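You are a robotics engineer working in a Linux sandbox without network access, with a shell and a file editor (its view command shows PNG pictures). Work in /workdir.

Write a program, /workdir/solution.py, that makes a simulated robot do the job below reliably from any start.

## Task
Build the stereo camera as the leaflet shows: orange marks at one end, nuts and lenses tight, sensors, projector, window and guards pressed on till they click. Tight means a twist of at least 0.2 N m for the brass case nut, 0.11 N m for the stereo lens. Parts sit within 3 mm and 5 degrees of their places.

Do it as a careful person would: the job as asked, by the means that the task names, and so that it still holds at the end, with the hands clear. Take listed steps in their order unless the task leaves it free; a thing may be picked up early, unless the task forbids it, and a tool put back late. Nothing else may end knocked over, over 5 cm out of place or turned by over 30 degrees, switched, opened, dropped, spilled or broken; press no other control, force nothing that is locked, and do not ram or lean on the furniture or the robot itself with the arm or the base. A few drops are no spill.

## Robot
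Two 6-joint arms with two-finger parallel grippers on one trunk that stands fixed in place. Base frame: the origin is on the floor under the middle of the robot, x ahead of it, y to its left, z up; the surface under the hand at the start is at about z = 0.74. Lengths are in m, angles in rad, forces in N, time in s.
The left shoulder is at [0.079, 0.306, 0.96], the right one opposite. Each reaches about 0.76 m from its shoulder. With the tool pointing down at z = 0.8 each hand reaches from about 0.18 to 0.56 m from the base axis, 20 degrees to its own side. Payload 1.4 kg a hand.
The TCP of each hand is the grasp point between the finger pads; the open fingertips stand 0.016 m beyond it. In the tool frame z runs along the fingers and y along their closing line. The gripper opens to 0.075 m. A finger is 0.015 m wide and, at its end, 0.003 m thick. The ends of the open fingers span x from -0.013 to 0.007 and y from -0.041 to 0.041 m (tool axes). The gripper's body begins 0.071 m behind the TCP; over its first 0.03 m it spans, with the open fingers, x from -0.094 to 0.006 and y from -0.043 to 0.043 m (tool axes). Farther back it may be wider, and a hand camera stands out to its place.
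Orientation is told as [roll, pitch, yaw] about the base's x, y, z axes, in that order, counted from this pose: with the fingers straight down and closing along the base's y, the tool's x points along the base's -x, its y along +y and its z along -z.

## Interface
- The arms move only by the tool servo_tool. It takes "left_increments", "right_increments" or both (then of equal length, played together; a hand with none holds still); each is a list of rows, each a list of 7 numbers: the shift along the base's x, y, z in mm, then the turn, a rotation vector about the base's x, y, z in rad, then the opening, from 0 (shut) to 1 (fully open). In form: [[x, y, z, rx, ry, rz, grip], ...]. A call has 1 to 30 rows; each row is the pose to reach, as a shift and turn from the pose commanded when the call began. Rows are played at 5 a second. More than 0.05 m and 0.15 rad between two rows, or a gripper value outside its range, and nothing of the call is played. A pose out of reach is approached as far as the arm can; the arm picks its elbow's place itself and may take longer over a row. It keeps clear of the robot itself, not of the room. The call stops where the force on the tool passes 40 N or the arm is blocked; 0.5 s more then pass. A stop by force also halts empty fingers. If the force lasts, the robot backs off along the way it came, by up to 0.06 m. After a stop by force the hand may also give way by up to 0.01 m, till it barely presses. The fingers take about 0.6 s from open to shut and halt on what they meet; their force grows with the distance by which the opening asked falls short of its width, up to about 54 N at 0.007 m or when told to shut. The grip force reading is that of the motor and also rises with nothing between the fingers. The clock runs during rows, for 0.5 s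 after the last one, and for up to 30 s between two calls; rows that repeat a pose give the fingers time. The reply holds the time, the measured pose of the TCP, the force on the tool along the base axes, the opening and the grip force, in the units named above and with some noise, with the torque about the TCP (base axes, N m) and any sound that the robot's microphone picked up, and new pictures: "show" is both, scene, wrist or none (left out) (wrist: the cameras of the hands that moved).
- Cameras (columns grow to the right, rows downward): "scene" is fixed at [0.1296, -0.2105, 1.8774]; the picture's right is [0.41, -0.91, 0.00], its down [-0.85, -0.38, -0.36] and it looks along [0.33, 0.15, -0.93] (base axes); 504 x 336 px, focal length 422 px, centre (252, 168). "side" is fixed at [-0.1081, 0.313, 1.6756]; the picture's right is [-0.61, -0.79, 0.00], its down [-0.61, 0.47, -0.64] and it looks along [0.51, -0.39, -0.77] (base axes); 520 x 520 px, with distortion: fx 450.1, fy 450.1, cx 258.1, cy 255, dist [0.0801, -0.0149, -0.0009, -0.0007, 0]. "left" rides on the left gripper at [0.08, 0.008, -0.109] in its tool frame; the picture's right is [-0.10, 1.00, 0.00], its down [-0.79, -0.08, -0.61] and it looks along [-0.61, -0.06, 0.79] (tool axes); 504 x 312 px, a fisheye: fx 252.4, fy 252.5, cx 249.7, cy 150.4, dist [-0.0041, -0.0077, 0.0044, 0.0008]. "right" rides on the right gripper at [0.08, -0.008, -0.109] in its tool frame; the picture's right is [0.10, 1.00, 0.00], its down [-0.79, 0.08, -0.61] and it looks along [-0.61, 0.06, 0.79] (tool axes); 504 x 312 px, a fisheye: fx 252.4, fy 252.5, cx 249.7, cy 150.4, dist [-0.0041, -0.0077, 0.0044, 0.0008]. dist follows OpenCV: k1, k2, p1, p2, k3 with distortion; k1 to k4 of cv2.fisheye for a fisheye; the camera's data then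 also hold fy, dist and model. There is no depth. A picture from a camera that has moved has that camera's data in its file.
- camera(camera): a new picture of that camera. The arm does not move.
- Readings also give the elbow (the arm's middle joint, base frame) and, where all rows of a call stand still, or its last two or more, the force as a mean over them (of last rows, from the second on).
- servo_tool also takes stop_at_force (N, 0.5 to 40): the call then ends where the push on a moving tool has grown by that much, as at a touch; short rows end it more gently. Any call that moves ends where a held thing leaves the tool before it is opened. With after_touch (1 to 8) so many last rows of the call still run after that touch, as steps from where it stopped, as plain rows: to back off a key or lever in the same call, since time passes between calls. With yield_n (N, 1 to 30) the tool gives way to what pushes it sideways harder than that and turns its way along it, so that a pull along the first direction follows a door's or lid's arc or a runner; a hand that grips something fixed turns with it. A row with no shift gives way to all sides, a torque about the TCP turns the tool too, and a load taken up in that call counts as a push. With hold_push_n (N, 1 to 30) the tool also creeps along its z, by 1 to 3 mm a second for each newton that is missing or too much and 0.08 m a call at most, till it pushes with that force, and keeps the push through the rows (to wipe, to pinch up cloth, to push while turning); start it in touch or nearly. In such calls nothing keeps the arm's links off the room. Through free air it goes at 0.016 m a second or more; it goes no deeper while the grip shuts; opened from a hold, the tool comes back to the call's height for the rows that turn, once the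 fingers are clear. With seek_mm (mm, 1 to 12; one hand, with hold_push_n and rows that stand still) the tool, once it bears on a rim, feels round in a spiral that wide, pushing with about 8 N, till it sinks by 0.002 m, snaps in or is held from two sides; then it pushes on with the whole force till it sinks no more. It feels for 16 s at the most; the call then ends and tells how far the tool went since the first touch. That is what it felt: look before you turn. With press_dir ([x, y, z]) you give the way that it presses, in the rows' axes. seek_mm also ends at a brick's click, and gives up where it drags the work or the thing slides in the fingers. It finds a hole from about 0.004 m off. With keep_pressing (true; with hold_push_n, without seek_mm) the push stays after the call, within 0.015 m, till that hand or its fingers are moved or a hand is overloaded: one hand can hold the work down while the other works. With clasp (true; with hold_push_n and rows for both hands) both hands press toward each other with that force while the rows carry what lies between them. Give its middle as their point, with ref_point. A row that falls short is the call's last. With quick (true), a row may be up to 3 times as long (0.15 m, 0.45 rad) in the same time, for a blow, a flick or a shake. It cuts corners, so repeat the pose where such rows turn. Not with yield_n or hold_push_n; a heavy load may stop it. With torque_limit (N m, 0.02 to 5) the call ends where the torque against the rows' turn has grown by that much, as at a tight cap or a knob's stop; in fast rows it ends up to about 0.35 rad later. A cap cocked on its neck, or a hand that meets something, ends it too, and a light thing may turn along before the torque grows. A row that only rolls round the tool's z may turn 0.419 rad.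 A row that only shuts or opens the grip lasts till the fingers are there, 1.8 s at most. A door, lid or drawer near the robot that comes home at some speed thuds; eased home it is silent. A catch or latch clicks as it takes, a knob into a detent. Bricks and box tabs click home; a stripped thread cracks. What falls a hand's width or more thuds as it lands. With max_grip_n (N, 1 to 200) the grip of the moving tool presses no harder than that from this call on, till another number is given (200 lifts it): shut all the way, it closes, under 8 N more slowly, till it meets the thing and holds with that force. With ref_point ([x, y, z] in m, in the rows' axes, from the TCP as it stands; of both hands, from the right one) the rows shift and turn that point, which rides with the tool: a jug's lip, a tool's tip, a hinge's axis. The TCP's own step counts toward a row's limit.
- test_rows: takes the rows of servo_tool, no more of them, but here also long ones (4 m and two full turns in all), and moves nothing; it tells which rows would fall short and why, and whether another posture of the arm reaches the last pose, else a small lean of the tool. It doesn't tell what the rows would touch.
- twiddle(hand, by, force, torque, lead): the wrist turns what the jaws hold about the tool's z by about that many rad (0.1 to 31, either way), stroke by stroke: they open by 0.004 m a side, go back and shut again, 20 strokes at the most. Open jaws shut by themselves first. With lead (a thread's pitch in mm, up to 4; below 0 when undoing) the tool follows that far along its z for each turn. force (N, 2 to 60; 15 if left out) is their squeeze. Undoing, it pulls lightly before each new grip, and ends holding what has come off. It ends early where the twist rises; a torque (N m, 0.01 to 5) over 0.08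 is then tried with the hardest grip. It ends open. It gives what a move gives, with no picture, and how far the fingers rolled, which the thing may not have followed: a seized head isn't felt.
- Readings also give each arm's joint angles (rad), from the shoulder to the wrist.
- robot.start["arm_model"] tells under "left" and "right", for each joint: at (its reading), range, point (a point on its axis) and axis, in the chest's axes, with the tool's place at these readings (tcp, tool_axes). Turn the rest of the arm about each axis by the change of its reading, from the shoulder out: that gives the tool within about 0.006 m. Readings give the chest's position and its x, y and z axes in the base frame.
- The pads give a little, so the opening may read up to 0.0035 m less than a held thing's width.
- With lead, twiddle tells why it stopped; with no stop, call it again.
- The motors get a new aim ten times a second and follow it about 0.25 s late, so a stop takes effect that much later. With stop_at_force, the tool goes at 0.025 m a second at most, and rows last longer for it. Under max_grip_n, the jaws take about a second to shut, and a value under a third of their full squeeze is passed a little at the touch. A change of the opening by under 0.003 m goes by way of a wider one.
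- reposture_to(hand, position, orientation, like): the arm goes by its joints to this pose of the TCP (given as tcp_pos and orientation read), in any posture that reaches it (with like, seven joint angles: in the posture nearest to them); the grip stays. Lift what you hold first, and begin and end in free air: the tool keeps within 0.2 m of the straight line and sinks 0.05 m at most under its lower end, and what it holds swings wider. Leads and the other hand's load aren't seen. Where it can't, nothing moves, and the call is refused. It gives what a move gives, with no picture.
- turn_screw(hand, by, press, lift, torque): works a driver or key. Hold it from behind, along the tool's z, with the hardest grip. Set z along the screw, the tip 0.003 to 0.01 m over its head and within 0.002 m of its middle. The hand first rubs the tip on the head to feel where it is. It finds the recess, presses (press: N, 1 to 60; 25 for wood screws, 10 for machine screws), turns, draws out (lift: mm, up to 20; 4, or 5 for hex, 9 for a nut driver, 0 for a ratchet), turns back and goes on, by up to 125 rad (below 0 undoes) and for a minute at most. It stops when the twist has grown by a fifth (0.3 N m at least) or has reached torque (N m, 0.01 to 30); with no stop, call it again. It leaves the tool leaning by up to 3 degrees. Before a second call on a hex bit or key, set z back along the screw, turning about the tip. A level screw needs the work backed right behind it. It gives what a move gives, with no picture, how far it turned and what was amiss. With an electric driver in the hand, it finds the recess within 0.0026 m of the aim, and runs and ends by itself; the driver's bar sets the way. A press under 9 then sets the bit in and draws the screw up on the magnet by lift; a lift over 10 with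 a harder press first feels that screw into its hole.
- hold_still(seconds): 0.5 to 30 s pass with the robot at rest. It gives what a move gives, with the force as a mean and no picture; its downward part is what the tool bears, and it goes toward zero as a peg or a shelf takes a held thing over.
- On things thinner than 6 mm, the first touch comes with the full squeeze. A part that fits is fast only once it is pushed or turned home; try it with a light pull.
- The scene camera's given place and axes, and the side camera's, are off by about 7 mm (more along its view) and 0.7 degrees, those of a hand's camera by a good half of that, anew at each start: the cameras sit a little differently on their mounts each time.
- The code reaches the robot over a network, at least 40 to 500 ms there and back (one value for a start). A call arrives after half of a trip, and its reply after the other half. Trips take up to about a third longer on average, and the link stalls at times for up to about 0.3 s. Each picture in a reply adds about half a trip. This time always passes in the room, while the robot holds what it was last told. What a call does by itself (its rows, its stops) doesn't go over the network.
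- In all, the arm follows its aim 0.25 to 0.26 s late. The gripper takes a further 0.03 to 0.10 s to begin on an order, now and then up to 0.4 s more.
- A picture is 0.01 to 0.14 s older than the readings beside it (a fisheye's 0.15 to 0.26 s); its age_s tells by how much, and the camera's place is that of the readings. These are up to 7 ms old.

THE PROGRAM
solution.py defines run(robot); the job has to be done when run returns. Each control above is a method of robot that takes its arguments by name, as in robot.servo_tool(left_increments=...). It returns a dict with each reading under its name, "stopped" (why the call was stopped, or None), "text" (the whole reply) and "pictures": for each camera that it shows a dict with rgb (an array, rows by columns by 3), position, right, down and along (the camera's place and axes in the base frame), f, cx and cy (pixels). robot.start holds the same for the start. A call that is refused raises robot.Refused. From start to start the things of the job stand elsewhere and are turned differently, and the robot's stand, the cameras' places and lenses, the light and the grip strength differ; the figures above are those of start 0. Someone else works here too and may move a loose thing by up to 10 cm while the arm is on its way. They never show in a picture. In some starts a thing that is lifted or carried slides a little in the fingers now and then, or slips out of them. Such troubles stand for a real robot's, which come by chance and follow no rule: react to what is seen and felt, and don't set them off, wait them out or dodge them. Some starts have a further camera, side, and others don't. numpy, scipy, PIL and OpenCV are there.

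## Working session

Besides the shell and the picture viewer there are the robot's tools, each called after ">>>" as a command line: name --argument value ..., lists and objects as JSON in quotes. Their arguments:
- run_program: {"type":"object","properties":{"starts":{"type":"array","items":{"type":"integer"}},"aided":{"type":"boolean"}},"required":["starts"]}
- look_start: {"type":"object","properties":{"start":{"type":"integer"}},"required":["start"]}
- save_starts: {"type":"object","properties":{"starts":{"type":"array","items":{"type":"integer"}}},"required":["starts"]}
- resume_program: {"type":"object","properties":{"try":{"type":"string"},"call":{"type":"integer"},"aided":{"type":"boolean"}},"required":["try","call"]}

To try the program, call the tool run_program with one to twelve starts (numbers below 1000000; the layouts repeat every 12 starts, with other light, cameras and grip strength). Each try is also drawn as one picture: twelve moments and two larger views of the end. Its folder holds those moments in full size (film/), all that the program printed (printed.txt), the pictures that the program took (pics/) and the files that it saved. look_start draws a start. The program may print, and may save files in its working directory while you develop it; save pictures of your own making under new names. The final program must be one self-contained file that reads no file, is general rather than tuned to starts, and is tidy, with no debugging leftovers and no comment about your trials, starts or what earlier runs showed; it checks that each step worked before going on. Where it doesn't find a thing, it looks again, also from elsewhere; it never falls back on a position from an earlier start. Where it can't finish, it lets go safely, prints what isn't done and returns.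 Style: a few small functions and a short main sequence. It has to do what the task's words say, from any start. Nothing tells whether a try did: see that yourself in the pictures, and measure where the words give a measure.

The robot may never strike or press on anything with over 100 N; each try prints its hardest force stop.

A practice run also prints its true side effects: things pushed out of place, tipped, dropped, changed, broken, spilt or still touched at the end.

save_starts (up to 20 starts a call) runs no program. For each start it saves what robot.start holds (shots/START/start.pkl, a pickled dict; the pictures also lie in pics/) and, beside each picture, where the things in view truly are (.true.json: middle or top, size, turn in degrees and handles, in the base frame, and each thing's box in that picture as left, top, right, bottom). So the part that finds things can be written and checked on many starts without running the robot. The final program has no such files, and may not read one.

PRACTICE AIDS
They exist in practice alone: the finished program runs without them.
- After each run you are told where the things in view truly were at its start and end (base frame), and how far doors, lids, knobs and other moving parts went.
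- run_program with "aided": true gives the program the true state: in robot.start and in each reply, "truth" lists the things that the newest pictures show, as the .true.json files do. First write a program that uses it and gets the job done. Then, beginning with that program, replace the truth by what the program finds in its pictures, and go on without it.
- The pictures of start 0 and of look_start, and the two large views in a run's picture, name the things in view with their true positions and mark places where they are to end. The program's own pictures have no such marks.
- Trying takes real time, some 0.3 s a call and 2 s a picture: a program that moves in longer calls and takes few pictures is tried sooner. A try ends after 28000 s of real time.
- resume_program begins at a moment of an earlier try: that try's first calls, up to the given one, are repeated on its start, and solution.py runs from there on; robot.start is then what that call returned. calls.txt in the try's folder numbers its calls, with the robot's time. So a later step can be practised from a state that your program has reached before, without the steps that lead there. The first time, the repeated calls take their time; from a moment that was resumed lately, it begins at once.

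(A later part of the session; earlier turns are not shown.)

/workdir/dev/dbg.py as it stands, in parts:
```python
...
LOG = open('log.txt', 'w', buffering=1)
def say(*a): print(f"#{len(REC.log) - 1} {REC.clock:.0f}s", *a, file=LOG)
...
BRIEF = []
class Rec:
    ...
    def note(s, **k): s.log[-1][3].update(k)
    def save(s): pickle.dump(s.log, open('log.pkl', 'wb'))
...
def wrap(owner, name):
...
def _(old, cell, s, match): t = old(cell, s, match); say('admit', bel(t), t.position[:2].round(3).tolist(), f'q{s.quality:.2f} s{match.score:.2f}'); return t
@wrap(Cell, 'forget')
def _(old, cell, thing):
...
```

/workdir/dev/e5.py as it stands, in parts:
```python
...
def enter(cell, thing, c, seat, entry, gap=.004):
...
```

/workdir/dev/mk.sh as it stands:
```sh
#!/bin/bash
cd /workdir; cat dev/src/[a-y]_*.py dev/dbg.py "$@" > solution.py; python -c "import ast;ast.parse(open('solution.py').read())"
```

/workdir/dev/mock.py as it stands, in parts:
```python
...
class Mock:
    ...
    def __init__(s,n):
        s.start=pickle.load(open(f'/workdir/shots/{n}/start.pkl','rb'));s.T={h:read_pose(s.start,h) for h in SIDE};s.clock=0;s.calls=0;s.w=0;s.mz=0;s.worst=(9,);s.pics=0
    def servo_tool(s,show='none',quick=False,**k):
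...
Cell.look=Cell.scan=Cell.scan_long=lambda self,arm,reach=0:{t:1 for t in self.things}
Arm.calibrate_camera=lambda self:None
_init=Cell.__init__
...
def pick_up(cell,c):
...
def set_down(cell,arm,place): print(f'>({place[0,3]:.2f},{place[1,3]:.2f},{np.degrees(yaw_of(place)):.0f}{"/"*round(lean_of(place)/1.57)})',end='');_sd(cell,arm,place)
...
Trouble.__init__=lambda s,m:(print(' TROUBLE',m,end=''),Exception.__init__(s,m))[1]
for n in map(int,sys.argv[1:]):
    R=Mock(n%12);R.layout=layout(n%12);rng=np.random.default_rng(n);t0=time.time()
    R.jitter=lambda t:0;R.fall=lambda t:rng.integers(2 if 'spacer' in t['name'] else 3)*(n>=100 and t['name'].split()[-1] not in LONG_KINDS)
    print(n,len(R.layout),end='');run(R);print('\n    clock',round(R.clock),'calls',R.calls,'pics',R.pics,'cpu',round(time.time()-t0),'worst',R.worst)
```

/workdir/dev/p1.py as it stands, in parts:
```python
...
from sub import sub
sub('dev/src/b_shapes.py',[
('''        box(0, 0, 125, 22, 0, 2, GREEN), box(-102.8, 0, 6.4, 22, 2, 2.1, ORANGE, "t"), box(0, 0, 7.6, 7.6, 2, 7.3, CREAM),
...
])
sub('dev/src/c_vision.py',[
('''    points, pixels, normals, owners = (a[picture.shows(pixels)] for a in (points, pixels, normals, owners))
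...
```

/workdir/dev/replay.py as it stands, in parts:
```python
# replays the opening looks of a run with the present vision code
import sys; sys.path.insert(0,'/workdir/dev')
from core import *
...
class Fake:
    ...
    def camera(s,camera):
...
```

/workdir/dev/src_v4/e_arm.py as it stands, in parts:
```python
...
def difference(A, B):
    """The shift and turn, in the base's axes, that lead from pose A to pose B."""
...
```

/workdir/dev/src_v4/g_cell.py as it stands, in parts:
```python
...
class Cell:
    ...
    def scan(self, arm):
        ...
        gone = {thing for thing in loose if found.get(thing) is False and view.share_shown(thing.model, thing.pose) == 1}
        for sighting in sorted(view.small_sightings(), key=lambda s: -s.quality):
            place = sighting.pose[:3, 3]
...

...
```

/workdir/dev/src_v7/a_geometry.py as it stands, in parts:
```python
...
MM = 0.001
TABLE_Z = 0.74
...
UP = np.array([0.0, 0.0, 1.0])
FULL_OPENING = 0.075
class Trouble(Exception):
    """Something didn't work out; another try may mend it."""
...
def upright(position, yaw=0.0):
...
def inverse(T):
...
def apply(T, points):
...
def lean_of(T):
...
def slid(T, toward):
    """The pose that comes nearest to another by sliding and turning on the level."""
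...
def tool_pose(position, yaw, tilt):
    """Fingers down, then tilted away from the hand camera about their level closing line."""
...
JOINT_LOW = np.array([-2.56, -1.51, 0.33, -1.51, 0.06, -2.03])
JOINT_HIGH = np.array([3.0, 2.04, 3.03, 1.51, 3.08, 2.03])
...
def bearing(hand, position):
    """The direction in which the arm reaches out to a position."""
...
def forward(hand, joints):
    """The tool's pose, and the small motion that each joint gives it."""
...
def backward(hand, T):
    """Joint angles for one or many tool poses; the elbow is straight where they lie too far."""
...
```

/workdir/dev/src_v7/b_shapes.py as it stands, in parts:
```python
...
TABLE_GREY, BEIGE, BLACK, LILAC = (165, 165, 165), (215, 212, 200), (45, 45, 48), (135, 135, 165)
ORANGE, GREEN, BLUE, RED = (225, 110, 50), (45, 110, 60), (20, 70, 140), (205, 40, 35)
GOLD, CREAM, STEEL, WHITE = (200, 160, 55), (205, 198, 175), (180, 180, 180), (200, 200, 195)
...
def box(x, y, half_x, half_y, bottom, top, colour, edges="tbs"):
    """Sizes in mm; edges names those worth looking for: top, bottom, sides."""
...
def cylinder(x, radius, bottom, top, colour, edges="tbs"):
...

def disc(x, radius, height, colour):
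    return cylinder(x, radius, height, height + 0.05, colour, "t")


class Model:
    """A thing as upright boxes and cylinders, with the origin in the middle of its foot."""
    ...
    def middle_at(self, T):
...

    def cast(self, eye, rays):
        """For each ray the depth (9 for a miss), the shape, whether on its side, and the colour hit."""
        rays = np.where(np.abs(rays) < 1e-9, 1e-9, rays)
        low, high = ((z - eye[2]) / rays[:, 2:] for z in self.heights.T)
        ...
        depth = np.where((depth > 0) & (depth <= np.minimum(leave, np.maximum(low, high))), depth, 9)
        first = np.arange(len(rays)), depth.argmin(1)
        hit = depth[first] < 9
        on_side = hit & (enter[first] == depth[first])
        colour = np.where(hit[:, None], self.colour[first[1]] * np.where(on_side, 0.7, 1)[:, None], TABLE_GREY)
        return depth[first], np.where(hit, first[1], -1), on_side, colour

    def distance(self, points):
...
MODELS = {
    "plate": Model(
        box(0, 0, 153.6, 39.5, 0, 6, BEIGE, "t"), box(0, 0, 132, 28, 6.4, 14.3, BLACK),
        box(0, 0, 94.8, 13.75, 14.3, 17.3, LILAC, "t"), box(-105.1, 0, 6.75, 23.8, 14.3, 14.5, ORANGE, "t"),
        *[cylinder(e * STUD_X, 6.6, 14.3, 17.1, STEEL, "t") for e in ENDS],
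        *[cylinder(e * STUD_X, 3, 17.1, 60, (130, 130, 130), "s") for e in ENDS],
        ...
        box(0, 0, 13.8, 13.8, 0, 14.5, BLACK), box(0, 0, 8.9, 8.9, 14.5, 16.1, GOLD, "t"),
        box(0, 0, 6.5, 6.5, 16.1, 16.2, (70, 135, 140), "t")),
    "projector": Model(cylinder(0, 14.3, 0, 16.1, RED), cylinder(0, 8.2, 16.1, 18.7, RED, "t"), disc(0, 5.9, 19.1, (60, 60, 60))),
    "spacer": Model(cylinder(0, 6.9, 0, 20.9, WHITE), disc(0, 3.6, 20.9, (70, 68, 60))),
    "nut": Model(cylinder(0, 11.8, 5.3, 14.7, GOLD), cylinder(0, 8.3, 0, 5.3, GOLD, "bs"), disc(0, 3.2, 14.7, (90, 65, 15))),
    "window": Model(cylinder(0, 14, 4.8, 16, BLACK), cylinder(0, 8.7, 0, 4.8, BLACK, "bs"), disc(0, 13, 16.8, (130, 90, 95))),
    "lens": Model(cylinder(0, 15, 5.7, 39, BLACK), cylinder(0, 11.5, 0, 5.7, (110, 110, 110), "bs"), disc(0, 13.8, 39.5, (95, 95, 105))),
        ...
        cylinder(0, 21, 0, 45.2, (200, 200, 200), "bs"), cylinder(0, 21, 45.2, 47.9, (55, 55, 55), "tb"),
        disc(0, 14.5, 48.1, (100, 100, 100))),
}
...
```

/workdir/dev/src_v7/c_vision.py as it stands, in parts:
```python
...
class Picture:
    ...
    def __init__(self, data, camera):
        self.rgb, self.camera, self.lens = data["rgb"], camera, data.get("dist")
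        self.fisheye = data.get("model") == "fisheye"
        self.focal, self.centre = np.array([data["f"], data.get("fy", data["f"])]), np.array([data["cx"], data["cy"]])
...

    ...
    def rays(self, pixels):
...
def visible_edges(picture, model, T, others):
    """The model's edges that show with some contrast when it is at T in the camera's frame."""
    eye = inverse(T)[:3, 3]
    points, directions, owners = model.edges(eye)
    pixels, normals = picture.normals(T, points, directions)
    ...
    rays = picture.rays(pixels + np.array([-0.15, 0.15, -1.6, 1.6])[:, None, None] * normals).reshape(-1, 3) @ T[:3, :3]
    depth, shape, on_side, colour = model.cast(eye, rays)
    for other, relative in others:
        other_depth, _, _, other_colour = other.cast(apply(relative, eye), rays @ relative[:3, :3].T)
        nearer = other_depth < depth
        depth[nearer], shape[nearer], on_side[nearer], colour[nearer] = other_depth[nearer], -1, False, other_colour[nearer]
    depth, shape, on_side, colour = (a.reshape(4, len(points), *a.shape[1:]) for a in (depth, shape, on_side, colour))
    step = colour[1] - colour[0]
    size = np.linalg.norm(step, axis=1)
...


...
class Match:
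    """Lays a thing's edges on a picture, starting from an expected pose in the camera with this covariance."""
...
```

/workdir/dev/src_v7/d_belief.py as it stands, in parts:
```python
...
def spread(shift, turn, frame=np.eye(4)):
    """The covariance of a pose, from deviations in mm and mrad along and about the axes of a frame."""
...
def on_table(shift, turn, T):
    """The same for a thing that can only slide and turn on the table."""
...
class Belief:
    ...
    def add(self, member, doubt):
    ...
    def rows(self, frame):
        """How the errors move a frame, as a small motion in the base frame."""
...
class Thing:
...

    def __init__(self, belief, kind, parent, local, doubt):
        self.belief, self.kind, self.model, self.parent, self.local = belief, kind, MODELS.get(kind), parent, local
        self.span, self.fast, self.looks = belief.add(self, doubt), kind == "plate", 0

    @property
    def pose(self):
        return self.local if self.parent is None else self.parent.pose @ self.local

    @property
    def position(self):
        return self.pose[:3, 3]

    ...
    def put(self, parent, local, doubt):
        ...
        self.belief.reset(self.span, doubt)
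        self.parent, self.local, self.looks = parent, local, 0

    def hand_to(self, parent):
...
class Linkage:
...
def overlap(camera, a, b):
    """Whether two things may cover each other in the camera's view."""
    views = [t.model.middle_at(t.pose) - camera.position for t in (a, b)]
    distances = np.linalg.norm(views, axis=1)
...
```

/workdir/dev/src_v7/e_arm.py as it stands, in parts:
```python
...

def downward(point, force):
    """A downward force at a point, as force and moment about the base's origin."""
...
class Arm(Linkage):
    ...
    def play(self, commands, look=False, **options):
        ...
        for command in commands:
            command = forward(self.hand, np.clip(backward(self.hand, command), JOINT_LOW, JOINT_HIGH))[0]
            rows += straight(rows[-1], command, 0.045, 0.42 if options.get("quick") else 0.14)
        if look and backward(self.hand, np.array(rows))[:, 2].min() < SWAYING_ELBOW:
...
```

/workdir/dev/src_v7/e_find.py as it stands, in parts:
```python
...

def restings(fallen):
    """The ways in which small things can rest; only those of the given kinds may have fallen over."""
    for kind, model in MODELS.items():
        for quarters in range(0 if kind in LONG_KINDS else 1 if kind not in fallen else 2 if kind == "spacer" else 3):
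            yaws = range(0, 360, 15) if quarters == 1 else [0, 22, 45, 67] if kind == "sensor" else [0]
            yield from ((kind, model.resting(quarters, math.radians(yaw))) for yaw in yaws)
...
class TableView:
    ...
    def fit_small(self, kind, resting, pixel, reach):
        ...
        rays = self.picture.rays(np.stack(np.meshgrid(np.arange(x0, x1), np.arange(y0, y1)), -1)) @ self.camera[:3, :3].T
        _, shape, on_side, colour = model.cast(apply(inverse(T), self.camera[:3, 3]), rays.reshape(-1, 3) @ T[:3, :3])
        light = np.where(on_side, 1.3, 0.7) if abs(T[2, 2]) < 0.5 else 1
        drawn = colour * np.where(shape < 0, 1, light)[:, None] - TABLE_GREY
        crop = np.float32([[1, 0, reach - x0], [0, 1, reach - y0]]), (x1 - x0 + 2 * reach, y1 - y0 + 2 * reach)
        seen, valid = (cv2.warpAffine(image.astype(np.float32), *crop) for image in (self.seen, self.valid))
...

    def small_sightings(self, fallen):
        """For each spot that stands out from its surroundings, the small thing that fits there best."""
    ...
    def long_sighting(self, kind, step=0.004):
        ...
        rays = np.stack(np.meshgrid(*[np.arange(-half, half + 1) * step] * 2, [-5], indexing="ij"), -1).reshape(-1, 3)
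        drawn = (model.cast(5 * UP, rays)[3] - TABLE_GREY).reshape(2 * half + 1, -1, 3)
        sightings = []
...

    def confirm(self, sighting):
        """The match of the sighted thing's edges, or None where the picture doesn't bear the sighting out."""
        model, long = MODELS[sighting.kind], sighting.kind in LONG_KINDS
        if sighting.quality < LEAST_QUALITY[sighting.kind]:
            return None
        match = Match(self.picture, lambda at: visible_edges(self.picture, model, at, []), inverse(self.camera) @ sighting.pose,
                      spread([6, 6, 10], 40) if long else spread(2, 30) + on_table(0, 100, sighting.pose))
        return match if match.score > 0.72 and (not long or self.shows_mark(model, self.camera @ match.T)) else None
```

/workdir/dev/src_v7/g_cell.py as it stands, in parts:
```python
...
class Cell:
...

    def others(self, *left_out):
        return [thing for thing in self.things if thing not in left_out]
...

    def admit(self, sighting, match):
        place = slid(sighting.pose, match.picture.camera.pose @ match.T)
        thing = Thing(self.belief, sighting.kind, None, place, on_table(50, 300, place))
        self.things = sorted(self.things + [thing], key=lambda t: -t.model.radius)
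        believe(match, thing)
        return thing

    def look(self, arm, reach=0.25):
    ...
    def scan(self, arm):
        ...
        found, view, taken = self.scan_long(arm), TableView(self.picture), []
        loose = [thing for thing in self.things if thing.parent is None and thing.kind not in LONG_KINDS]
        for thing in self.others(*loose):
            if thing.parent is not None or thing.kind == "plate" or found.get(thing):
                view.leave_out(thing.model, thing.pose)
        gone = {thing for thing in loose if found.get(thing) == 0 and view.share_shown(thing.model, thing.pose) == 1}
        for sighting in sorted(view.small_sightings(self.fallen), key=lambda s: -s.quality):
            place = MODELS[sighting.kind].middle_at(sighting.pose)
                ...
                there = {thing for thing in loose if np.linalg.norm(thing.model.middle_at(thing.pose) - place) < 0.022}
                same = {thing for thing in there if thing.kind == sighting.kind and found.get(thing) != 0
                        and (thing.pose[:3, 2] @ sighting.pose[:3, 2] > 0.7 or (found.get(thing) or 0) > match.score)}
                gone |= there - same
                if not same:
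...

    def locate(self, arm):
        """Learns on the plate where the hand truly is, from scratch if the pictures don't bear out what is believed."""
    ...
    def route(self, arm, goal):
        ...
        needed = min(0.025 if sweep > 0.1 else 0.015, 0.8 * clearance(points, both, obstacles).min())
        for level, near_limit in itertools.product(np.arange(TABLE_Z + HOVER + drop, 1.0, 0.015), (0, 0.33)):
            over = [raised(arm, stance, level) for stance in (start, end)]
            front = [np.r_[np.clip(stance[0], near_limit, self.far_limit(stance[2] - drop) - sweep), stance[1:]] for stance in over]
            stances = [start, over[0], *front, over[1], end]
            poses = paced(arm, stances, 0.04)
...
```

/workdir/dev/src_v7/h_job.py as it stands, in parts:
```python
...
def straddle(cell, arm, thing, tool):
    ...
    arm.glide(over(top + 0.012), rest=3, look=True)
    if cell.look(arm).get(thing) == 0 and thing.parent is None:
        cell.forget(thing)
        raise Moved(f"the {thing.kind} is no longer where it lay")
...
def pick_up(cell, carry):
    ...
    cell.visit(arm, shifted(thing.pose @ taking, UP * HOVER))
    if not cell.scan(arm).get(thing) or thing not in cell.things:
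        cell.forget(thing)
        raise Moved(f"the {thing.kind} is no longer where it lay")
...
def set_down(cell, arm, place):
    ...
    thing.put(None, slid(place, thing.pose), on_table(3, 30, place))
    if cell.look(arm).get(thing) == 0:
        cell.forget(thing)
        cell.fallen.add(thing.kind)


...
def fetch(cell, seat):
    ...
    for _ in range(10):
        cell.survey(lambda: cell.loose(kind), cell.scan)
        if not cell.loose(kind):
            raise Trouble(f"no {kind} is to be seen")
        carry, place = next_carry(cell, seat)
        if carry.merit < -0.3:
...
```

```bash
cd /workdir; cat dev/sub.py; cat > /tmp/ed1.py <<'EOF'
import sys; sys.path.insert(0,'/workdir/dev')
from sub import sub
sub('b_shapes.py',[
('''    def cast(self, eye, rays):
        """For each ray the depth (9 for a miss), the shape, whether on its side, and the colour hit."""
''','''    def cast(self, eye, rays, up=UP):
        """For each ray the depth (9 for a miss), the shape and the colour that it hits, with the light coming from up."""
'''),
('''        first = np.arange(len(rays)), depth.argmin(1)
        hit = depth[first] < 9
        on_side = hit & (enter[first] == depth[first])
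        colour = np.where(hit[:, None], self.colour[first[1]] * np.where(on_side, 0.7, 1)[:, None], TABLE_GREY)
        return depth[first], np.where(hit, first[1], -1), on_side, colour
''','''        shape, depth = depth.argmin(1), depth.min(1)
        outward = (eye[:2] + depth[:, None] * rays[:, :2] - self.middle[shape]) / self.half[shape]
        outward = np.where(self.round[shape, None], outward, np.trunc(1.001 * outward))
        facing = np.where(enter[np.arange(len(rays)), shape] == depth, outward @ up[:2].round(), -np.sign(rays[:, 2]) * up[2].round())
        colour = self.colour[shape] * (0.7 + 0.3 * np.sqrt(facing.clip(0, 1)))[:, None]
        return depth, np.where(depth < 9, shape, -1), np.where(depth[:, None] < 9, colour, TABLE_GREY)
'''),
('''def disc(x, radius, height, colour):
    return cylinder(x, radius, height, height + 0.05, colour, "t")
''','''def disc(x, radius, height, colour):
    return cylinder(x, radius, height - 0.05, height + 0.05, colour, "t")
'''),
('''        box(0, 0, 6.5, 6.5, 16.1, 16.2, (70, 135, 140), "t")),
    "projector": Model(cylinder(0, 14.3, 0, 16.1, RED), cylinder(0, 8.2, 16.1, 18.7, RED, "t"), disc(0, 5.9, 19.1, (60, 60, 60))),
    "spacer": Model(cylinder(0, 6.9, 0, 20.9, WHITE), disc(0, 3.6, 20.9, (70, 68, 60))),
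    "nut": Model(cylinder(0, 11.8, 5.3, 14.7, GOLD), cylinder(0, 8.3, 0, 5.3, GOLD, "bs"), disc(0, 3.2, 14.7, (90, 65, 15))),
''','''        box(0, 0, 6.5, 6.5, 16.1, 16.2, (70, 135, 140), "t"), box(0, 0, 6, 6, -0.05, 0, (25, 25, 25), "")),
    "projector": Model(
        cylinder(0, 14.3, 0, 16.1, RED), cylinder(0, 8.2, 16.1, 18.7, RED, "t"), disc(0, 5.9, 19.1, (60, 60, 60)),
        cylinder(0, 9.5, -0.05, 0, (165, 25, 20), "")),
    "spacer": Model(cylinder(0, 6.9, 0, 20.9, WHITE), *[disc(0, 3.6, z, (70, 68, 60)) for z in (0, 20.9)]),
    "nut": Model(
        cylinder(0, 11.8, 5.3, 14.7, GOLD), cylinder(0, 8.3, 0, 5.3, GOLD, "bs"), *[disc(0, 3.2, z, (90, 65, 15)) for z in (0, 14.7)]),
'''),
('''        disc(0, 14.5, 48.1, (100, 100, 100))),''','''        disc(0, 14.5, 48.1, (100, 100, 100)), disc(0, 18, 0, (120, 120, 120))),'''),
])
sub('c_vision.py',[
('''    eye = inverse(T)[:3, 3]
    points, directions, owners''','''    eye, up = inverse(T)[:3, 3], (picture.camera.pose @ T)[2, :3]
    points, directions, owners'''),
('''    depth, shape, on_side, colour = model.cast(eye, rays)
    for other, relative in others:
        other_depth, _, _, other_colour = other.cast(apply(relative, eye), rays @ relative[:3, :3].T)
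        nearer = other_depth < depth
        depth[nearer], shape[nearer], on_side[nearer], colour[nearer] = other_depth[nearer], -1, False, other_colour[nearer]
    depth, shape, on_side, colour = (a.reshape(4, len(points), *a.shape[1:]) for a in (depth, shape, on_side, colour))
''','''    depth, shape, colour = model.cast(eye, rays, up)
    for other, relative in others:
        other_depth, _, other_colour = other.cast(apply(relative, eye), rays @ relative[:3, :3].T, relative[:3, :3] @ up)
        nearer = other_depth < depth
        depth[nearer], shape[nearer], colour[nearer] = other_depth[nearer], -1, other_colour[nearer]
    depth, shape, colour = (a.reshape(4, len(points), *a.shape[1:]) for a in (depth, shape, colour))
''')])
sub('e_find.py',[
('''        _, shape, on_side, colour = model.cast(apply(inverse(T), self.camera[:3, 3]), rays.reshape(-1, 3) @ T[:3, :3])
        light = np.where(on_side, 1.3, 0.7) if abs(T[2, 2]) < 0.5 else 1
        drawn = colour * np.where(shape < 0, 1, light)[:, None] - TABLE_GREY
''','''        drawn = model.cast(apply(inverse(T), self.camera[:3, 3]), rays.reshape(-1, 3) @ T[:3, :3], T[2, :3])[2] - TABLE_GREY
'''),
('model.cast(5 * UP, rays)[3]','model.cast(5 * UP, rays)[2]')])
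EOF
python /tmp/ed1.py; grep -n "cast(" dev/src/*.py; cat dev/replay.py
```

```text
def sub(f,pairs):
    f=f if '/' in f else '/workdir/dev/src/'+f
    s=open(f).read()
    for a,b in pairs:
        assert s.count(a)>=1,(f,a)
        s=s.replace(a,b)
    open(f,'w').write(s)
dev/src/b_shapes.py:80:    def cast(self, eye, rays, up=UP):
dev/src/c_vision.py:109:    depth, shape, colour = model.cast(eye, rays, up)
dev/src/c_vision.py:111:        other_depth, _, other_colour = other.cast(apply(relative, eye), rays @ relative[:3, :3].T, relative[:3, :3] @ up)
dev/src/e_find.py:77:        drawn = model.cast(apply(inverse(T), self.camera[:3, 3]), rays.reshape(-1, 3) @ T[:3, :3], T[2, :3])[2] - TABLE_GREY
dev/src/e_find.py:104:        drawn = (model.cast(5 * UP, rays)[2] - TABLE_GREY).reshape(2 * half + 1, -1, 3)
# replays the opening looks of a run with the present vision code
import sys; sys.path.insert(0,'/workdir/dev')
from core import *
import io
class Fake:
    def __init__(s,L): s.start=L[0][2]; s.L=L; s.i=0
    def camera(s,camera):
        for e in s.L[s.i+1:]:
            if camera in (e[2].get('pictures') or {}): return e[2]
def replay(run,upto,skip=(),hook=None):
    with contextlib.redirect_stdout(io.StringIO()): L=load(run)
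    C=commands(L); R=Fake(L); cell=Cell(R)
    for arm in cell.arms: arm.calibrate_camera()
    for i in range(1,upto):
        if i not in C: continue
        R.i=i; h,Ts,_=C[i]; arm=cell.arms[h=='right']; arm.command=Ts[-1]; arm.take(L[i][2])
        if L[i][3].get('where')=='scan_long' and i not in skip:
            if hook: hook(i,cell,arm)
            f=cell.scan_long(arm); yield i,cell,arm,f
if __name__=='__main__':
    for run in sys.argv[2:]:
        print(run,end=' ')
        for i,cell,arm,f in replay(run,int(sys.argv[1])): print(f'{i}{arm.hand[0]}:'+'/'.join(f'{(v or 0)*100:.0f}' for t,v in f.items() if v is not None),end=' ')
        print('|',*[np.degrees(np.linalg.norm(difference(a.reading,a.pose)[3:])).round(1) for a in cell.arms],flush=True)
```

```bash
cd /workdir; cat > /tmp/ed2.py <<'EOF'
import sys; sys.path.insert(0,'/workdir/dev')
from sub import sub
sub('d_belief.py',[
('''        self.span, self.fast, self.looks = belief.add(self, doubt), kind == "plate", 0
''','''        self.span, self.fast, self.looks, self.inspected = belief.add(self, doubt), kind == "plate", 0, False
'''),
('''        self.parent, self.local, self.looks = parent, local, 0
''','''        self.parent, self.local, self.looks, self.inspected = parent, local, 0, False
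''')])
sub('e_find.py',[
('''def restings(fallen):
    """The ways in which small things can rest; only those of the given kinds may have fallen over."""
    for kind, model in MODELS.items():
        for quarters in range(0 if kind in LONG_KINDS else 1 if kind not in fallen else 2 if kind == "spacer" else 3):
''','''def restings(fallen):
    """The ways in which small things can rest, where those of one kind may have fallen over."""
    for kind, model in MODELS.items():
        for quarters in range(0 if kind in LONG_KINDS else 1 if kind != fallen else 2 if kind == "spacer" else 3):
'''),
('''    def small_sightings(self, fallen):''','''    def small_sightings(self, fallen=None):'''),
('''    def confirm(self, sighting):
        """The match of the sighted thing's edges, or None where the picture doesn't bear the sighting out."""
        model, long = MODELS[sighting.kind], sighting.kind in LONG_KINDS
        if sighting.quality < LEAST_QUALITY[sighting.kind]:
            return None
        match = Match(self.picture, lambda at: visible_edges(self.picture, model, at, []), inverse(self.camera) @ sighting.pose,
                      spread([6, 6, 10], 40) if long else spread(2, 30) + on_table(0, 100, sighting.pose))
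        return match if match.score > 0.72 and (not long or self.shows_mark(model, self.camera @ match.T)) else None
''','''    def match(self, sighting):
        _, kind, T = sighting
        return Match(self.picture, lambda at: visible_edges(self.picture, MODELS[kind], at, []), inverse(self.camera) @ T,
                     spread([6, 6, 10], 40) if kind in LONG_KINDS else spread(2, 30) + on_table(0, 100, T))

    def confirm(self, sighting):
        """The match of the sighted thing's edges, or None where the picture doesn't bear the sighting out."""
        if sighting.quality < LEAST_QUALITY[sighting.kind]:
            return None
        match = self.match(sighting)
        marked = sighting.kind not in LONG_KINDS or self.shows_mark(MODELS[sighting.kind], self.camera @ match.T)
        return match if match.score > 0.72 and marked else None


def identify(views, spot, fallen):
    """The small thing near a spot that fits all the views best, as sighted in the last one."""
    pixels = [tuple(view.pixels(upright(spot), np.zeros(3)).astype(int).clip(0, np.array(view.valid.shape[::-1]) - 1)) for view in views]
    fits = [[view.fit_small(*resting, pixel, 16) for view, pixel in zip(views, pixels)] for resting in restings(fallen)]
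    fits.sort(key=lambda fit: -sum(sighting.quality for sighting in fit))
    rated = [fit[-1]._replace(quality=np.mean([max(s.quality, 0) + view.match(s).score for view, s in zip(views, fit)]) / 2) for fit in fits[:6]]
    return max(rated, key=lambda sighting: sighting.quality)
''')])
sub('g_cell.py',[
('''        loose = [thing for thing in self.things if thing.parent is None and thing.kind not in LONG_KINDS]
        for thing in self.others(*loose):
            if thing.parent is not None or thing.kind == "plate" or found.get(thing):
''','''        loose = [thing for thing in self.things if thing.parent is None and thing.kind not in LONG_KINDS and not thing.quarters]
        for thing in self.others(*loose):
            if thing.parent is not None or thing.kind == "plate" or thing.quarters or found.get(thing):
'''),
('view.small_sightings(self.fallen)','view.small_sightings()'),
('''                same = {thing for thing in there if thing.kind == sighting.kind and found.get(thing) != 0
                        and (thing.pose[:3, 2] @ sighting.pose[:3, 2] > 0.7 or (found.get(thing) or 0) > match.score)}
''','''                same = {thing for thing in there if thing.kind == sighting.kind and found.get(thing) != 0}
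'''),
('''    def locate(self, arm):''','''    def inspect(self, spot, fallen):
        """Looks at a spot on the table from three sides, and takes in the small thing there, however it rests."""
        arm, views = self.arms[int(spot[1] < 0)], []
        there = [thing for thing in self.things if thing.parent is None and thing.kind not in LONG_KINDS
                 and np.linalg.norm(thing.model.middle_at(thing.pose)[:2] - spot[:2]) < 0.018]
        for yaw in bearing(arm.hand, spot) + np.array([-1.3, 1.3, 0]):
            goals = tool_pose([[*spot[:2], TABLE_Z + height] for height in (0.075, 0.1, 0.125)], [yaw] * 3, 0.2) @ upright([0.04, 0, 0])
            self.view_from(arm, goals[np.argmax(clearance(hand_points(FULL_OPENING), goals, self.things) > 0.015)], self.scan_long)
            views.append(TableView(self.picture))
            for thing in self.others(*there):
                views[-1].leave_out(thing.model, thing.pose)
        for thing in there:
            self.forget(thing)
        sighting = identify(views, spot, fallen)
        if sighting.quality > 0.5:
            self.admit(sighting, views[-1].match(sighting)).inspected = True

    def find(self, kind):
        """Makes sure of a loose part of this kind. If one may have fallen over, each spot that could be it is inspected."""
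        fallen, spots, done = kind if kind in self.fallen - set(LONG_KINDS) else None, [], []

        def search(arm):
            self.scan(arm)
            if fallen:
                view = TableView(self.picture)
                for thing in self.things:
                    if thing.parent is not None or thing.kind in LONG_KINDS:
                        view.leave_out(thing.model, thing.pose)
                spots[:] = [MODELS[kind].middle_at(s.pose) for s in sorted(view.small_sightings(fallen), key=lambda s: -s.quality)
                            if s.kind == kind and s.quality > 0.3]

        def found():
            for thing in self.loose(kind) if fallen else ():
                if not thing.inspected:
                    self.inspect(thing.model.middle_at(thing.pose), fallen)
            for spot in spots:
                if not self.loose(kind) and spot[0] < self.far_limit(0.8) and all(math.dist(spot, other) > 0.02 for other in done):
                    done.append(spot)
                    self.inspect(spot, fallen)
            return self.loose(kind)

        self.survey(found, search)
        if not found():
            raise Trouble(f"no {kind} is to be seen")

    def locate(self, arm):'''),
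('''        for level, near_limit in itertools.product(np.arange(TABLE_Z + HOVER + drop, 1.0, 0.015), (0, 0.33)):
            over = [raised(arm, stance, level) for stance in (start, end)]
            front = [np.r_[np.clip(stance[0], near_limit, self.far_limit(stance[2] - drop) - sweep), stance[1:]] for stance in over]
''','''        for level, least_tilt, near_limit in itertools.product(np.arange(TABLE_Z + HOVER + drop, 1.0, 0.015), (-1, 0.2), (0, 0.33)):
            over = [raised(arm, stance, level) for stance in (start, end)]
            front = [np.r_[np.clip(x, near_limit, self.far_limit(z - drop) - sweep), y, z, yaw, max(tilt, least_tilt)] for x, y, z, yaw, tilt in over]
''')])
sub('h_job.py',[
('''    if cell.look(arm).get(thing) == 0 and thing.parent is None:
''','''    if cell.look(arm).get(thing) == 0 and thing.parent is None and not thing.quarters:
'''),
('''    if not cell.scan(arm).get(thing) or thing not in cell.things:
''','''    if not (cell.scan(arm).get(thing) or thing.quarters) or thing not in cell.things:
'''),
('''    if cell.look(arm).get(thing) == 0:
        cell.forget(thing)
        cell.fallen.add(thing.kind)
''','''    if cell.look(arm).get(thing) == 0:
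        cell.fallen.add(thing.kind)
'''),
('''        cell.survey(lambda: cell.loose(kind), cell.scan)
        if not cell.loose(kind):
            raise Trouble(f"no {kind} is to be seen")
''','''        cell.find(kind)
''')])
EOF
python /tmp/ed2.py; grep -n "hand_to(None)" dev/src/*.py
```

```text
dev/src/h_job.py:56:    thing.hand_to(None)
dev/src/h_job.py:339:    thing.hand_to(None)
dev/src/h_job.py:359:        thing.hand_to(None)
```

```bash
cd /workdir; cat > /tmp/ed3.py <<'EOF'
import sys; sys.path.insert(0,'/workdir/dev')
from sub import sub
sub('c_vision.py',[
('''        self.rgb, self.camera, self.lens = data["rgb"], camera, data.get("dist")
''','''        self.rgb, self.camera, self.up, self.lens = data["rgb"], camera, camera.pose[2, :3], data.get("dist")
'''),
('(picture.camera.pose @ T)[2, :3]','picture.up @ T[:3, :3]')])
sub('d_belief.py',[
('''    @property
    def quarters(self):''','''    @property
    def middle(self):
        return self.model.middle_at(self.pose)

    @property
    def quarters(self):'''),
('views = [t.model.middle_at(t.pose) - camera.position for t in (a, b)]','views = [thing.middle - camera.position for thing in (a, b)]')])
sub('g_cell.py',[
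('thing.model.middle_at(thing.pose)','thing.middle'),
('''    def others(self, *left_out):''','''    def small_parts(self):
        """The small things that rest on the table."""
        return [thing for thing in self.things
                if thing.parent is None and thing.kind not in LONG_KINDS and thing.middle[2] < TABLE_Z + thing.model.radius]

    def others(self, *left_out):'''),
('''    def admit(self, sighting, match):
        place = slid(sighting.pose, match.picture.camera.pose @ match.T)
        thing = Thing(self.belief, sighting.kind, None, place, on_table(50, 300, place))
        self.things = sorted(self.things + [thing], key=lambda t: -t.model.radius)
        believe(match, thing)
        return thing
''','''    def add(self, kind, place, shift, turn):
        thing = Thing(self.belief, kind, None, place, on_table(shift, turn, place))
        self.things = sorted(self.things + [thing], key=lambda t: -t.model.radius)
        return thing

    def admit(self, sighting, match):
        thing = self.add(sighting.kind, slid(sighting.pose, match.picture.camera.pose @ match.T), 50, 300)
        believe(match, thing)
        return thing
'''),
('''        there = [thing for thing in self.things if thing.parent is None and thing.kind not in LONG_KINDS
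                 and np.linalg.norm(thing.middle[:2] - spot[:2]) < 0.018]
''','''        there = [thing for thing in self.small_parts() if math.dist(thing.middle[:2], spot[:2]) < 0.018]
'''),
('''        sighting = identify(views, spot, fallen)
        if sighting.quality > 0.5:
            self.admit(sighting, views[-1].match(sighting)).inspected = True
''','''        quality, kind, place = identify(views, spot, fallen)
        if quality > 0.5:
            self.add(kind, place, 4, 120).inspected = True
            self.look(arm)
'''),
('''                for thing in self.things:
                    if thing.parent is not None or thing.kind in LONG_KINDS:
                        view.leave_out(thing.model, thing.pose)
''','''                for thing in self.others(*self.small_parts()):
                    view.leave_out(thing.model, thing.pose)
'''),
('''            for thing in self.loose(kind) if fallen else ():
                if not thing.inspected:
''','''            for thing in self.small_parts():
                if thing.kind == fallen and not thing.inspected:
''')])
sub('/workdir/dev/dbg.py',[
('''@wrap(Cell, 'forget')''','''@wrap(G, 'identify')
def _(old, views, spot, fallen):
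    r = old(views, spot, fallen); at = [i for i, e in enumerate(REC.log) if e[3].get('where') == 'scan_long'][-3:]
    c = [t for t in REC.truth or [] if t['name'].split()[-1] in MODELS and math.dist(t['centre'][:2], spot[:2]) < 0.025]
    t = min(c, key=lambda t: math.dist(t['centre'][:2], spot[:2])) if c else None
    oracle = ORACLE.get('pose') if ORACLE and math.dist(MODELS[ORACLE['kind']].middle_at(ORACLE['pose'])[:2], spot[:2]) < 0.03 else None
    REC.note(inspect=dict(at=at, spot=spot, fallen=fallen, result=tuple(r), truth=t, oracle=oracle))
    wrong = t and (t['name'].split()[-1] != r.kind or abs(t['tilt'] - math.degrees(lean_of(r.pose))) > 30 and not (r.kind == 'spacer' and t['tilt'] > 150))
    off = '' if oracle is None else f' off{math.degrees(math.acos(np.clip(oracle[:3, 2] @ r.pose[:3, 2], -1, 1))):.0f}'
    say('INSPECT', spot.round(3).tolist(), r.kind, round(math.degrees(lean_of(r.pose))), f'q{r.quality:.2f}', t and (t['name'], t['tilt']), off)
    BRIEF.append(f"(i {r.kind[:3]}{'/' * round(lean_of(r.pose) / 1.57)}{r.quality * 100:.0f}" + (f" WRONG {t['name'].split()[-1][:3]}{t['tilt']}" if wrong else '' if t or not REC.truth else ' none') + off + ')')
    return r
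ORACLE = {}
@wrap(Cell, 'forget')''')])
sub('/workdir/dev/mock.py',[
('''Arm.calibrate_camera=''','''def inspect(self,spot,fallen):
    for t in self.things: t.inspected=True
Cell.inspect=inspect
_play=Arm.play
def play(s,commands,**k):
    d=max(np.linalg.norm(forward(s.hand,np.clip(backward(s.hand,c),JOINT_LOW,JOINT_HIGH))[0][:3,3]-c[:3,3]) for c in commands)
    if d>R.clip[0]: R.clip=(round(d,3),R.target and R.target.kind,[sys._getframe(k).f_code.co_name for k in (2,3,4)])
    _play(s,commands,**k)
Arm.play=play
Arm.calibrate_camera='''),
('s.pics=0','s.pics=0;s.clip=(0,)'),("'worst',R.worst)","'clip',R.clip,'worst',R.worst)")])
EOF
python /tmp/ed3.py
cat > dev/tumble.py <<'EOF'

# ======== experiment: lay each kind of small part down, turn it upside down, lose it, and set it up again
class Tumble(Holds):
    def __init__(s, arms, thing, obstacles):
        s.thing, s.obstacles = thing, obstacles
        s.ways = list(itertools.product(arms, [FallenGrip(thing.kind)], FALLEN_TILTS))
        s.first, s.taking = s.rate(thing.pose[None], 10 * MM, obstacles)
def turn_to(cell, thing, k):
    holds = Tumble(cell.arms, thing, cell.others(thing))
    if k is None: place = way_up(cell, holds)
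    else:
        goals = cell.free_places(thing, range(0, 360, 30) if k == 1 else [0], k, 0.05)
        last = holds.rate(goals, 12 * MM, holds.obstacles)[0]; value = np.minimum(holds.first, last).max(0)
        place = goals[np.argmax(np.minimum(value, 0.5) - holds.detour(goals) + 0.1 * RNG.random(len(goals)))]
    carry = holds.carry(*holds.rate_place(place))
    if carry.merit < 0: raise Trouble('no way')
    pick_up(cell, carry); set_down(cell, carry.arm, place); ORACLE.update(kind=thing.kind, pose=thing.pose.copy())
def body(robot):
    global RNG
    RNG = np.random.default_rng(int(robot.start['pictures']['left']['rgb'].sum()))
    cell = Cell(robot); persist(cell, 'plate', Cell.get_bearings); loose = cell.loose
    for kind in RNG.permutation(['sensor', 'projector', 'spacer', 'nut', 'lens', 'window', 'guard']).tolist():
        try:
            cell.loose = loose; ORACLE.clear(); BRIEF.append('\n' + kind)
            thing = max(cell.loose(kind), key=lambda t: Tumble(cell.arms, t, cell.others(t)).first.max())
            rest = [t.middle for t in cell.loose(kind) if t is not thing]
            cell.loose = lambda k: [t for t in loose(k) if all(math.dist(t.middle, m) > 0.02 for m in rest)]
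            for k in (1, 2)[:1 if kind == 'spacer' else 2]:
                cell.inspect(thing.middle, kind); old = thing
                thing = min(cell.small_parts(), key=lambda t: math.dist(t.middle, old.middle))
                if thing.kind != kind or thing.pose[:3, 2] @ old.pose[:3, 2] < 0.5 or math.dist(thing.middle, old.middle) > .02:
                    if math.dist(thing.middle, old.middle) < .02: cell.forget(thing)
                    thing = cell.add(kind, old.pose, 3, 50)
                turn_to(cell, thing, k)
            cell.forget(thing); cell.fallen.add(kind); BRIEF.append(f'LOST@{REC.clock:.0f}')
            for _ in range(5):
                cell.find(kind); thing = cell.loose(kind)[0]
                if not thing.quarters: break
                try: turn_to(cell, thing, None)
                except Moved: free_hands(cell)
            BRIEF.append(f'UP@{REC.clock:.0f}')
        except (Trouble, ValueError):
            with contextlib.suppress(Trouble): free_hands(cell)
def run(robot):
    global REC
    REC = Rec(robot); t0 = time.time()
    try: body(REC)
    except BaseException: traceback.print_exc(file=LOG); raise
    finally: REC.save(); print(' '.join(BRIEF)[:2500], f'| {REC.clock:.0f}s, wall {time.time()-t0:.0f}, cpu {time.process_time():.0f}')
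EOF
(OMP_NUM_THREADS=1 python dev/mock.py 0 7 103 > /tmp/m1.txt 2>&1 &) ; OMP_NUM_THREADS=1 python dev/mock.py 100 101 > /tmp/m2.txt 2>&1; sleep 45; cat /tmp/m1.txt /tmp/m2.txt
```

```text
0 15 <238 src1.0 v0.86> boa:l1.0>(0.39,0.10,15) boa:r0.9 sen:r0.8 sen:r0.6 pro:r0.8{ [24. 29.] [116.  29.]} spa:l0.9 spa:r0.9 <670 src0.7 v0.69> she:r0.7>(0.55,-0.44,90) she:r0.8 nut:l0.8[r150] nut:l0.4[r165] len:r0.9[r165] len:r0.9[r165] win:r0.8 gua:r0.9 gua:r0.9
    clock 1026 calls 453 pics 229 cpu 24 clip (np.float64(0.0), 'guard', ['travel', 'park', 'run']) worst (np.float64(0.0022), 'sensor', ['set_opening', 'place_part', 'persist'], 'board', np.float64(0.05), np.int64(0), 3, array([ 0.47, -0.18,  0.78,  0.  ,  0.63]), array([ 0.47, -0.18,  0.78,  0.  ,  0.63]), np.float64(0.032))
7 15 <180 src0.1 v0.08> boa:l0.1 sen:l0.8 sen:l0.7 <486 src1.0 v0.28> pro:l0.3{ [-76.  36.] [16. 36.]} spa:l0.9 spa:r0.9 <770 src0.6 v0.39> she:r0.6>(0.47,-0.03,-90) she:l0.4 nut:l0.8[l140] nut:l0.8[r120] len:l0.9[l120] len:r0.9[r110] win:l0.8 gua:r0.8 gua:r0.9
    clock 989 calls 438 pics 222 cpu 25 clip (np.float64(0.0), 'guard', ['travel', 'park', 'run']) worst (np.float64(0.001), 'projector', ['set_opening', 'place_part', 'persist'], 'board', np.float64(0.05), np.int64(0), 3, array([0.57, 0.03, 0.78, 0.28, 0.63]), array([0.57, 0.03, 0.78, 0.28, 0.63]), np.float64(0.0311))
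103 15 <180 src0.1 v0.08> boa:l0.1 sen:l0.8 sen:l0.5>(0.45,0.19,60/) <957 src1.0 v0.93> sen:l0.9>(0.40,0.21,-90/) sen:r0.9>(0.40,-0.40,0) sen:r0.8 <962 src0.9 v0.93> pro:l0.9>(0.40,0.21,-90/) pro:r1.0>(0.40,-0.35,0) <487 src1.0 v0.28> pro:r0.2{ [ 4. 43.] [81. 43.]} spa:l0.9 spa:r0.9 <776 src0.6 v0.39> she:r0.6>(0.47,-0.03,-90) she:l0.4 nut:l0.8[l140] nut:l0.9>(0.40,0.30,0) nut:l0.8[r120] len:l0.9[l120] len:r0.9>(0.41,-0.17,120/) len:l0.9>(0.40,0.15,0) len:r0.9[r110] win:r0.9>(0.39,-0.05,30/) <1171 src1.0 v0.95> win:r1.0>(0.40,-0.11,90/) win:l0.9>(0.40,0.10,0) win:l0.8 gua:r0.8 gua:r0.9
    clock 1431 calls 595 pics 297 cpu 36 clip (np.float64(0.0), 'guard', ['travel', 'park', 'run']) worst (np.float64(0.0003), 'sensor', ['glide', 'set_down', 'fetch'], 'spacer', np.float64(0.05), np.int64(2), 5, array([ 0.44,  0.19,  0.77, -2.09, -0.72]), array([ 0.44,  0.19,  0.76, -2.09, -0.72]), 0.027)
100 15 <156 src0.9 v0.13> boa:l0.9>(0.44,0.23,15) <156 src1.0 v0.86> boa:l1.0>(0.44,0.15,-90) boa:l0.9 sen:l0.8 sen:l0.8 pro:l1.0>(0.35,0.35,0) pro:l0.8{ [-96.  29.] [-4. 29.]} spa:l0.9 spa:r0.9>(0.35,-0.00,0) spa:r0.9 <1042 src1.0 v0.84> she:r1.0>(0.40,0.13,60) she:l0.8 nut:l0.9>(0.35,0.30,0) nut:l0.8[l165] <1148 src1.0 v0.95> nut:l1.0>(0.35,0.29,60/) nut:l1.0>(0.35,0.30,0) nut:l0.8[r150] len:r0.9>(0.35,-0.25,0) len:r0.9[l150] len:r1.0>(0.32,-0.21,150/) len:l0.9>(0.35,0.10,0) len:r0.9[r140] win:l0.8 gua:r0.9>(0.36,-0.22,120/) gua:r0.9>(0.35,-0.20,0) gua:l0.9 gua:r1.0>(0.32,-0.21,150/) gua:l0.9>(0.35,-0.15,0) gua:r0.9
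    clock 1525 calls 640 pics 320 cpu 45 clip (np.float64(0.03), 'guard', ['travel', 'visit', 'set_down']) worst (np.float64(0.0016), 'projector', ['set_opening', 'place_part', 'persist'], 'board', np.float64(0.05), np.int64(0), 3, array([ 0.52,  0.03,  0.78, -0.07,  0.51]), array([ 0.52,  0.03,  0.78, -0.07,  0.51]), np.float64(0.0311))
101 15 <254 src1.0 v0.86> boa:l0.9>(0.48,0.47,-165) boa:l0.9 sen:l0.8 sen:l1.0>(0.31,0.15,-150/) sen:r1.0>(0.35,-0.40,0) sen:r0.8 <960 src1.0 v0.96> pro:l1.0>(0.35,0.11,-90/) pro:r0.9>(0.35,-0.10,0) pro:l0.8{ [-96.  29.] [-4. 29.]} spa:l0.8>(0.45,-0.00,0) spa:l0.9 <1007 src1.0 v0.96> spa:l1.0>(0.35,0.11,-90/) spa:r0.9>(0.35,-0.10,0) spa:r0.9 <650 src0.7 v0.69> she:r0.7>(0.56,-0.29,105) she:r0.8 nut:l0.9>(0.50,0.25,0) nut:l0.8[l165] nut:l1.0>(0.31,0.40,150/) nut:l0.9>(0.35,0.40,0) nut:l0.8[r150] len:r0.9[l150] len:r1.0>(0.36,-0.32,120/) len:r0.9>(0.35,-0.30,0) len:r0.9[r140] win:r1.0>(0.35,-0.20,0) win:l0.8 gua:r0.9>(0.45,-0.20,0) gua:r0.9 gua:r1.0>(0.32,-0.39,-150/) gua:r0.9>(0.35,-0.40,0) gua:r0.9
    clock 1610 calls 677 pics 341 cpu 44 clip (np.float64(0.0), 'guard', ['travel', 'park', 'run']) worst (np.float64(0.0016), 'projector', ['set_opening', 'place_part', 'persist'], 'board', np.float64(0.05), np.int64(0), 3, array([ 0.52,  0.03,  0.78, -0.07,  0.51]), array([ 0.52,  0.03,  0.78, -0.07,  0.51]), np.float64(0.0311))
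```

```bash
cd /workdir; cat > /tmp/ed4.py <<'EOF'
import sys; sys.path.insert(0,'/workdir/dev')
from sub import sub
sub('e_arm.py',[
('''def downward(point, force):''','''def within_range(hand, T):
    """The nearest pose that the joints can take; the tool rather turns than leaves its place."""
    reached = T
    for _ in range(6):
        reached = forward(hand, np.clip(backward(hand, pose(reached[:3, :3], T[:3, 3])), JOINT_LOW, JOINT_HIGH))[0]
    return reached


def downward(point, force):'''),
('''            command = forward(self.hand, np.clip(backward(self.hand, command), JOINT_LOW, JOINT_HIGH))[0]
            rows += straight(rows[-1], command, 0.045,''','''            rows += straight(rows[-1], within_range(self.hand, command), 0.045,''')])
EOF
python /tmp/ed4.py; cat > /tmp/t.py <<'EOF'
import sys; sys.path.insert(0,'/workdir/dev')
from core import *
import time
for s in ([0.43,0.1,0.83,-0.5,-0.7],[0.55,0.1,0.83,-0.3,-0.7],[0.3,0.3,0.85,0,-0.7],[0.75,0.0,0.85,-0.3,0.3],[0.68,0.0,0.85,-0.3,0.5],[0.43,0.1,0.83,2.2,0.3],[0.25,0.3,1.0,0,0.2],[0.43,0.1,0.83,-0.5,0.2]):
    T=pose_of(np.array(s)); a=forward('left',np.clip(backward('left',T),JOINT_LOW,JOINT_HIGH))[0]; t=time.time(); b=within_range('left',T)
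    print(s,(difference(T,a)*[1e3,1e3,1e3,57,57,57]).round(),(difference(T,b)*[1e3,1e3,1e3,57,57,57]).round(),round((time.time()-t)*1e3,1))
EOF
python /tmp/t.py
```

```text
[0.43, 0.1, 0.83, -0.5, -0.7] [ 16.  -9. -95. -13. -24.  -0.] [  0.  -0.  -0. -14. -25.   0.] 1.6
[0.55, 0.1, 0.83, -0.3, -0.7] [-85.  33. -97. -10. -25.  -0.] [-59.  23. -35. -13. -32.   0.] 1.3
[0.3, 0.3, 0.85, 0, -0.7] [-0.  0.  0.  0.  0.  0.] [-0.  0.  0.  0.  0.  0.] 1.2
[0.75, 0.0, 0.85, -0.3, 0.3] [-197.   86.  -61.    2.    5.    0.] [-267.  116.  -67.    9.   22.    0.] 1.3
[0.68, 0.0, 0.85, -0.3, 0.5] [-94.  47. -46.   2.   5.  -0.] [-190.   94.  -55.   14.   28.    0.] 1.2
[0.43, 0.1, 0.83, 2.2, 0.3] [-28.  -9.   3.  -7.   9. -38.] [ -0.   0.   0.  -7.   9. -38.] 1.2
[0.25, 0.3, 1.0, 0, 0.2] [-0.  0.  0.  0. -0.  0.] [-0.  0.  0.  0. -0.  0.] 1.2
[0.43, 0.1, 0.83, -0.5, 0.2] [-0.  0.  0.  0.  0.  0.] [-0.  0.  0.  0.  0.  0.] 1.2
```

```bash
cd /workdir; cp dev/src_v7/e_arm.py dev/src/e_arm.py; cat > /tmp/m.py <<'EOF'
src=open('/workdir/dev/mock.py').read().replace("for n in map(int,sys.argv[1:]):","""_route=Cell.route
def route(s,arm,goal):
    st=_route(s,arm,goal); P=paced(arm,st,0.04); e=ease(arm,P,0.5)
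    if e.min()<-0.35: print('\\nROUTE',arm.hand,e.min().round(2),e.argmin(),len(e),arm.joints_for(P[e.argmin()]),stance_of(arm.hand,P[e.argmin()]),'\\n',np.array(st))
    return st
Cell.route=route
for n in map(int,sys.argv[1:]):""")
exec(src)
EOF
OMP_NUM_THREADS=1 python /tmp/m.py 100 | cut -c1-200
```

```text
100 15 <156 src0.9 v0.13> boa:l0.9>(0.44,0.23,15) <156 src1.0 v0.86> boa:l1.0>(0.44,0.15,-90) boa:l0.9 sen:l0.8 sen:l0.8 pro:l1.0>(0.35,0.35,0) pro:l0.8{ [-96.  29.] [-4. 29.]} spa:l0.9 spa:r0.9>(0.35
ROUTE left -2.68 116 173 [ 1.18  1.41  0.24  1.62  1.83 -1.11] [ 0.34 -0.16  0.83 -2.31 -0.29] 
 [[ 0.29 -0.2   0.81 -0.52  0.86]
 [ 0.29 -0.2   0.83 -0.52  0.86]
 [ 0.33 -0.2   0.83 -0.52  0.86]
 [ 0.35 -0.15  0.83 -2.97 -0.72]
 [ 0.35 -0.15  0.83 -2.97 -0.72]
 [ 0.35 -0.15  0.83 -2.97 -0.72]]
 gua:r0.9
    clock 1525 calls 640 pics 320 cpu 39 clip (np.float64(0.03), 'guard', ['travel', 'visit', 'set_down']) worst (np.float64(0.0016), 'projector', ['set_opening', 'place_part', 'persist'], 'board', np
```

```bash
cd /workdir; dev/mk.sh dev/tumble.py; python dev/replay.py 30 025_start84 025_start91 | cut -c1-300
```

```text
025_start84 3l:93 4l:96 5l:99 6l:99 8r:92/98/100 10l:95/97/92 11l:96/90/93 12l:95/96/94 14r:98/97/96 15r:94/93/0 16r:97/93/92 18l:92/95 19l:100/96 20l:99/97 21l:100 23r:98/100/90 24r:95/100 25r:97/99 26r:91/99 28l:89 | 4.4 1.6
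025_start91 3l:96/96 4l:98/98 5l:95/99 6l:97/99 8r:96/96 9r:0/0 10r:0/0 12l:97/97 13l:98/98 14l:95/100 15l:95 17r:0/0 18r:0/0 19r:0/0 20r:0/0 22l:100 23l:97/98 24l:99/97 25l:100 27r:0 28r:98/98 29r:99/100 | 2.7 5.8
```

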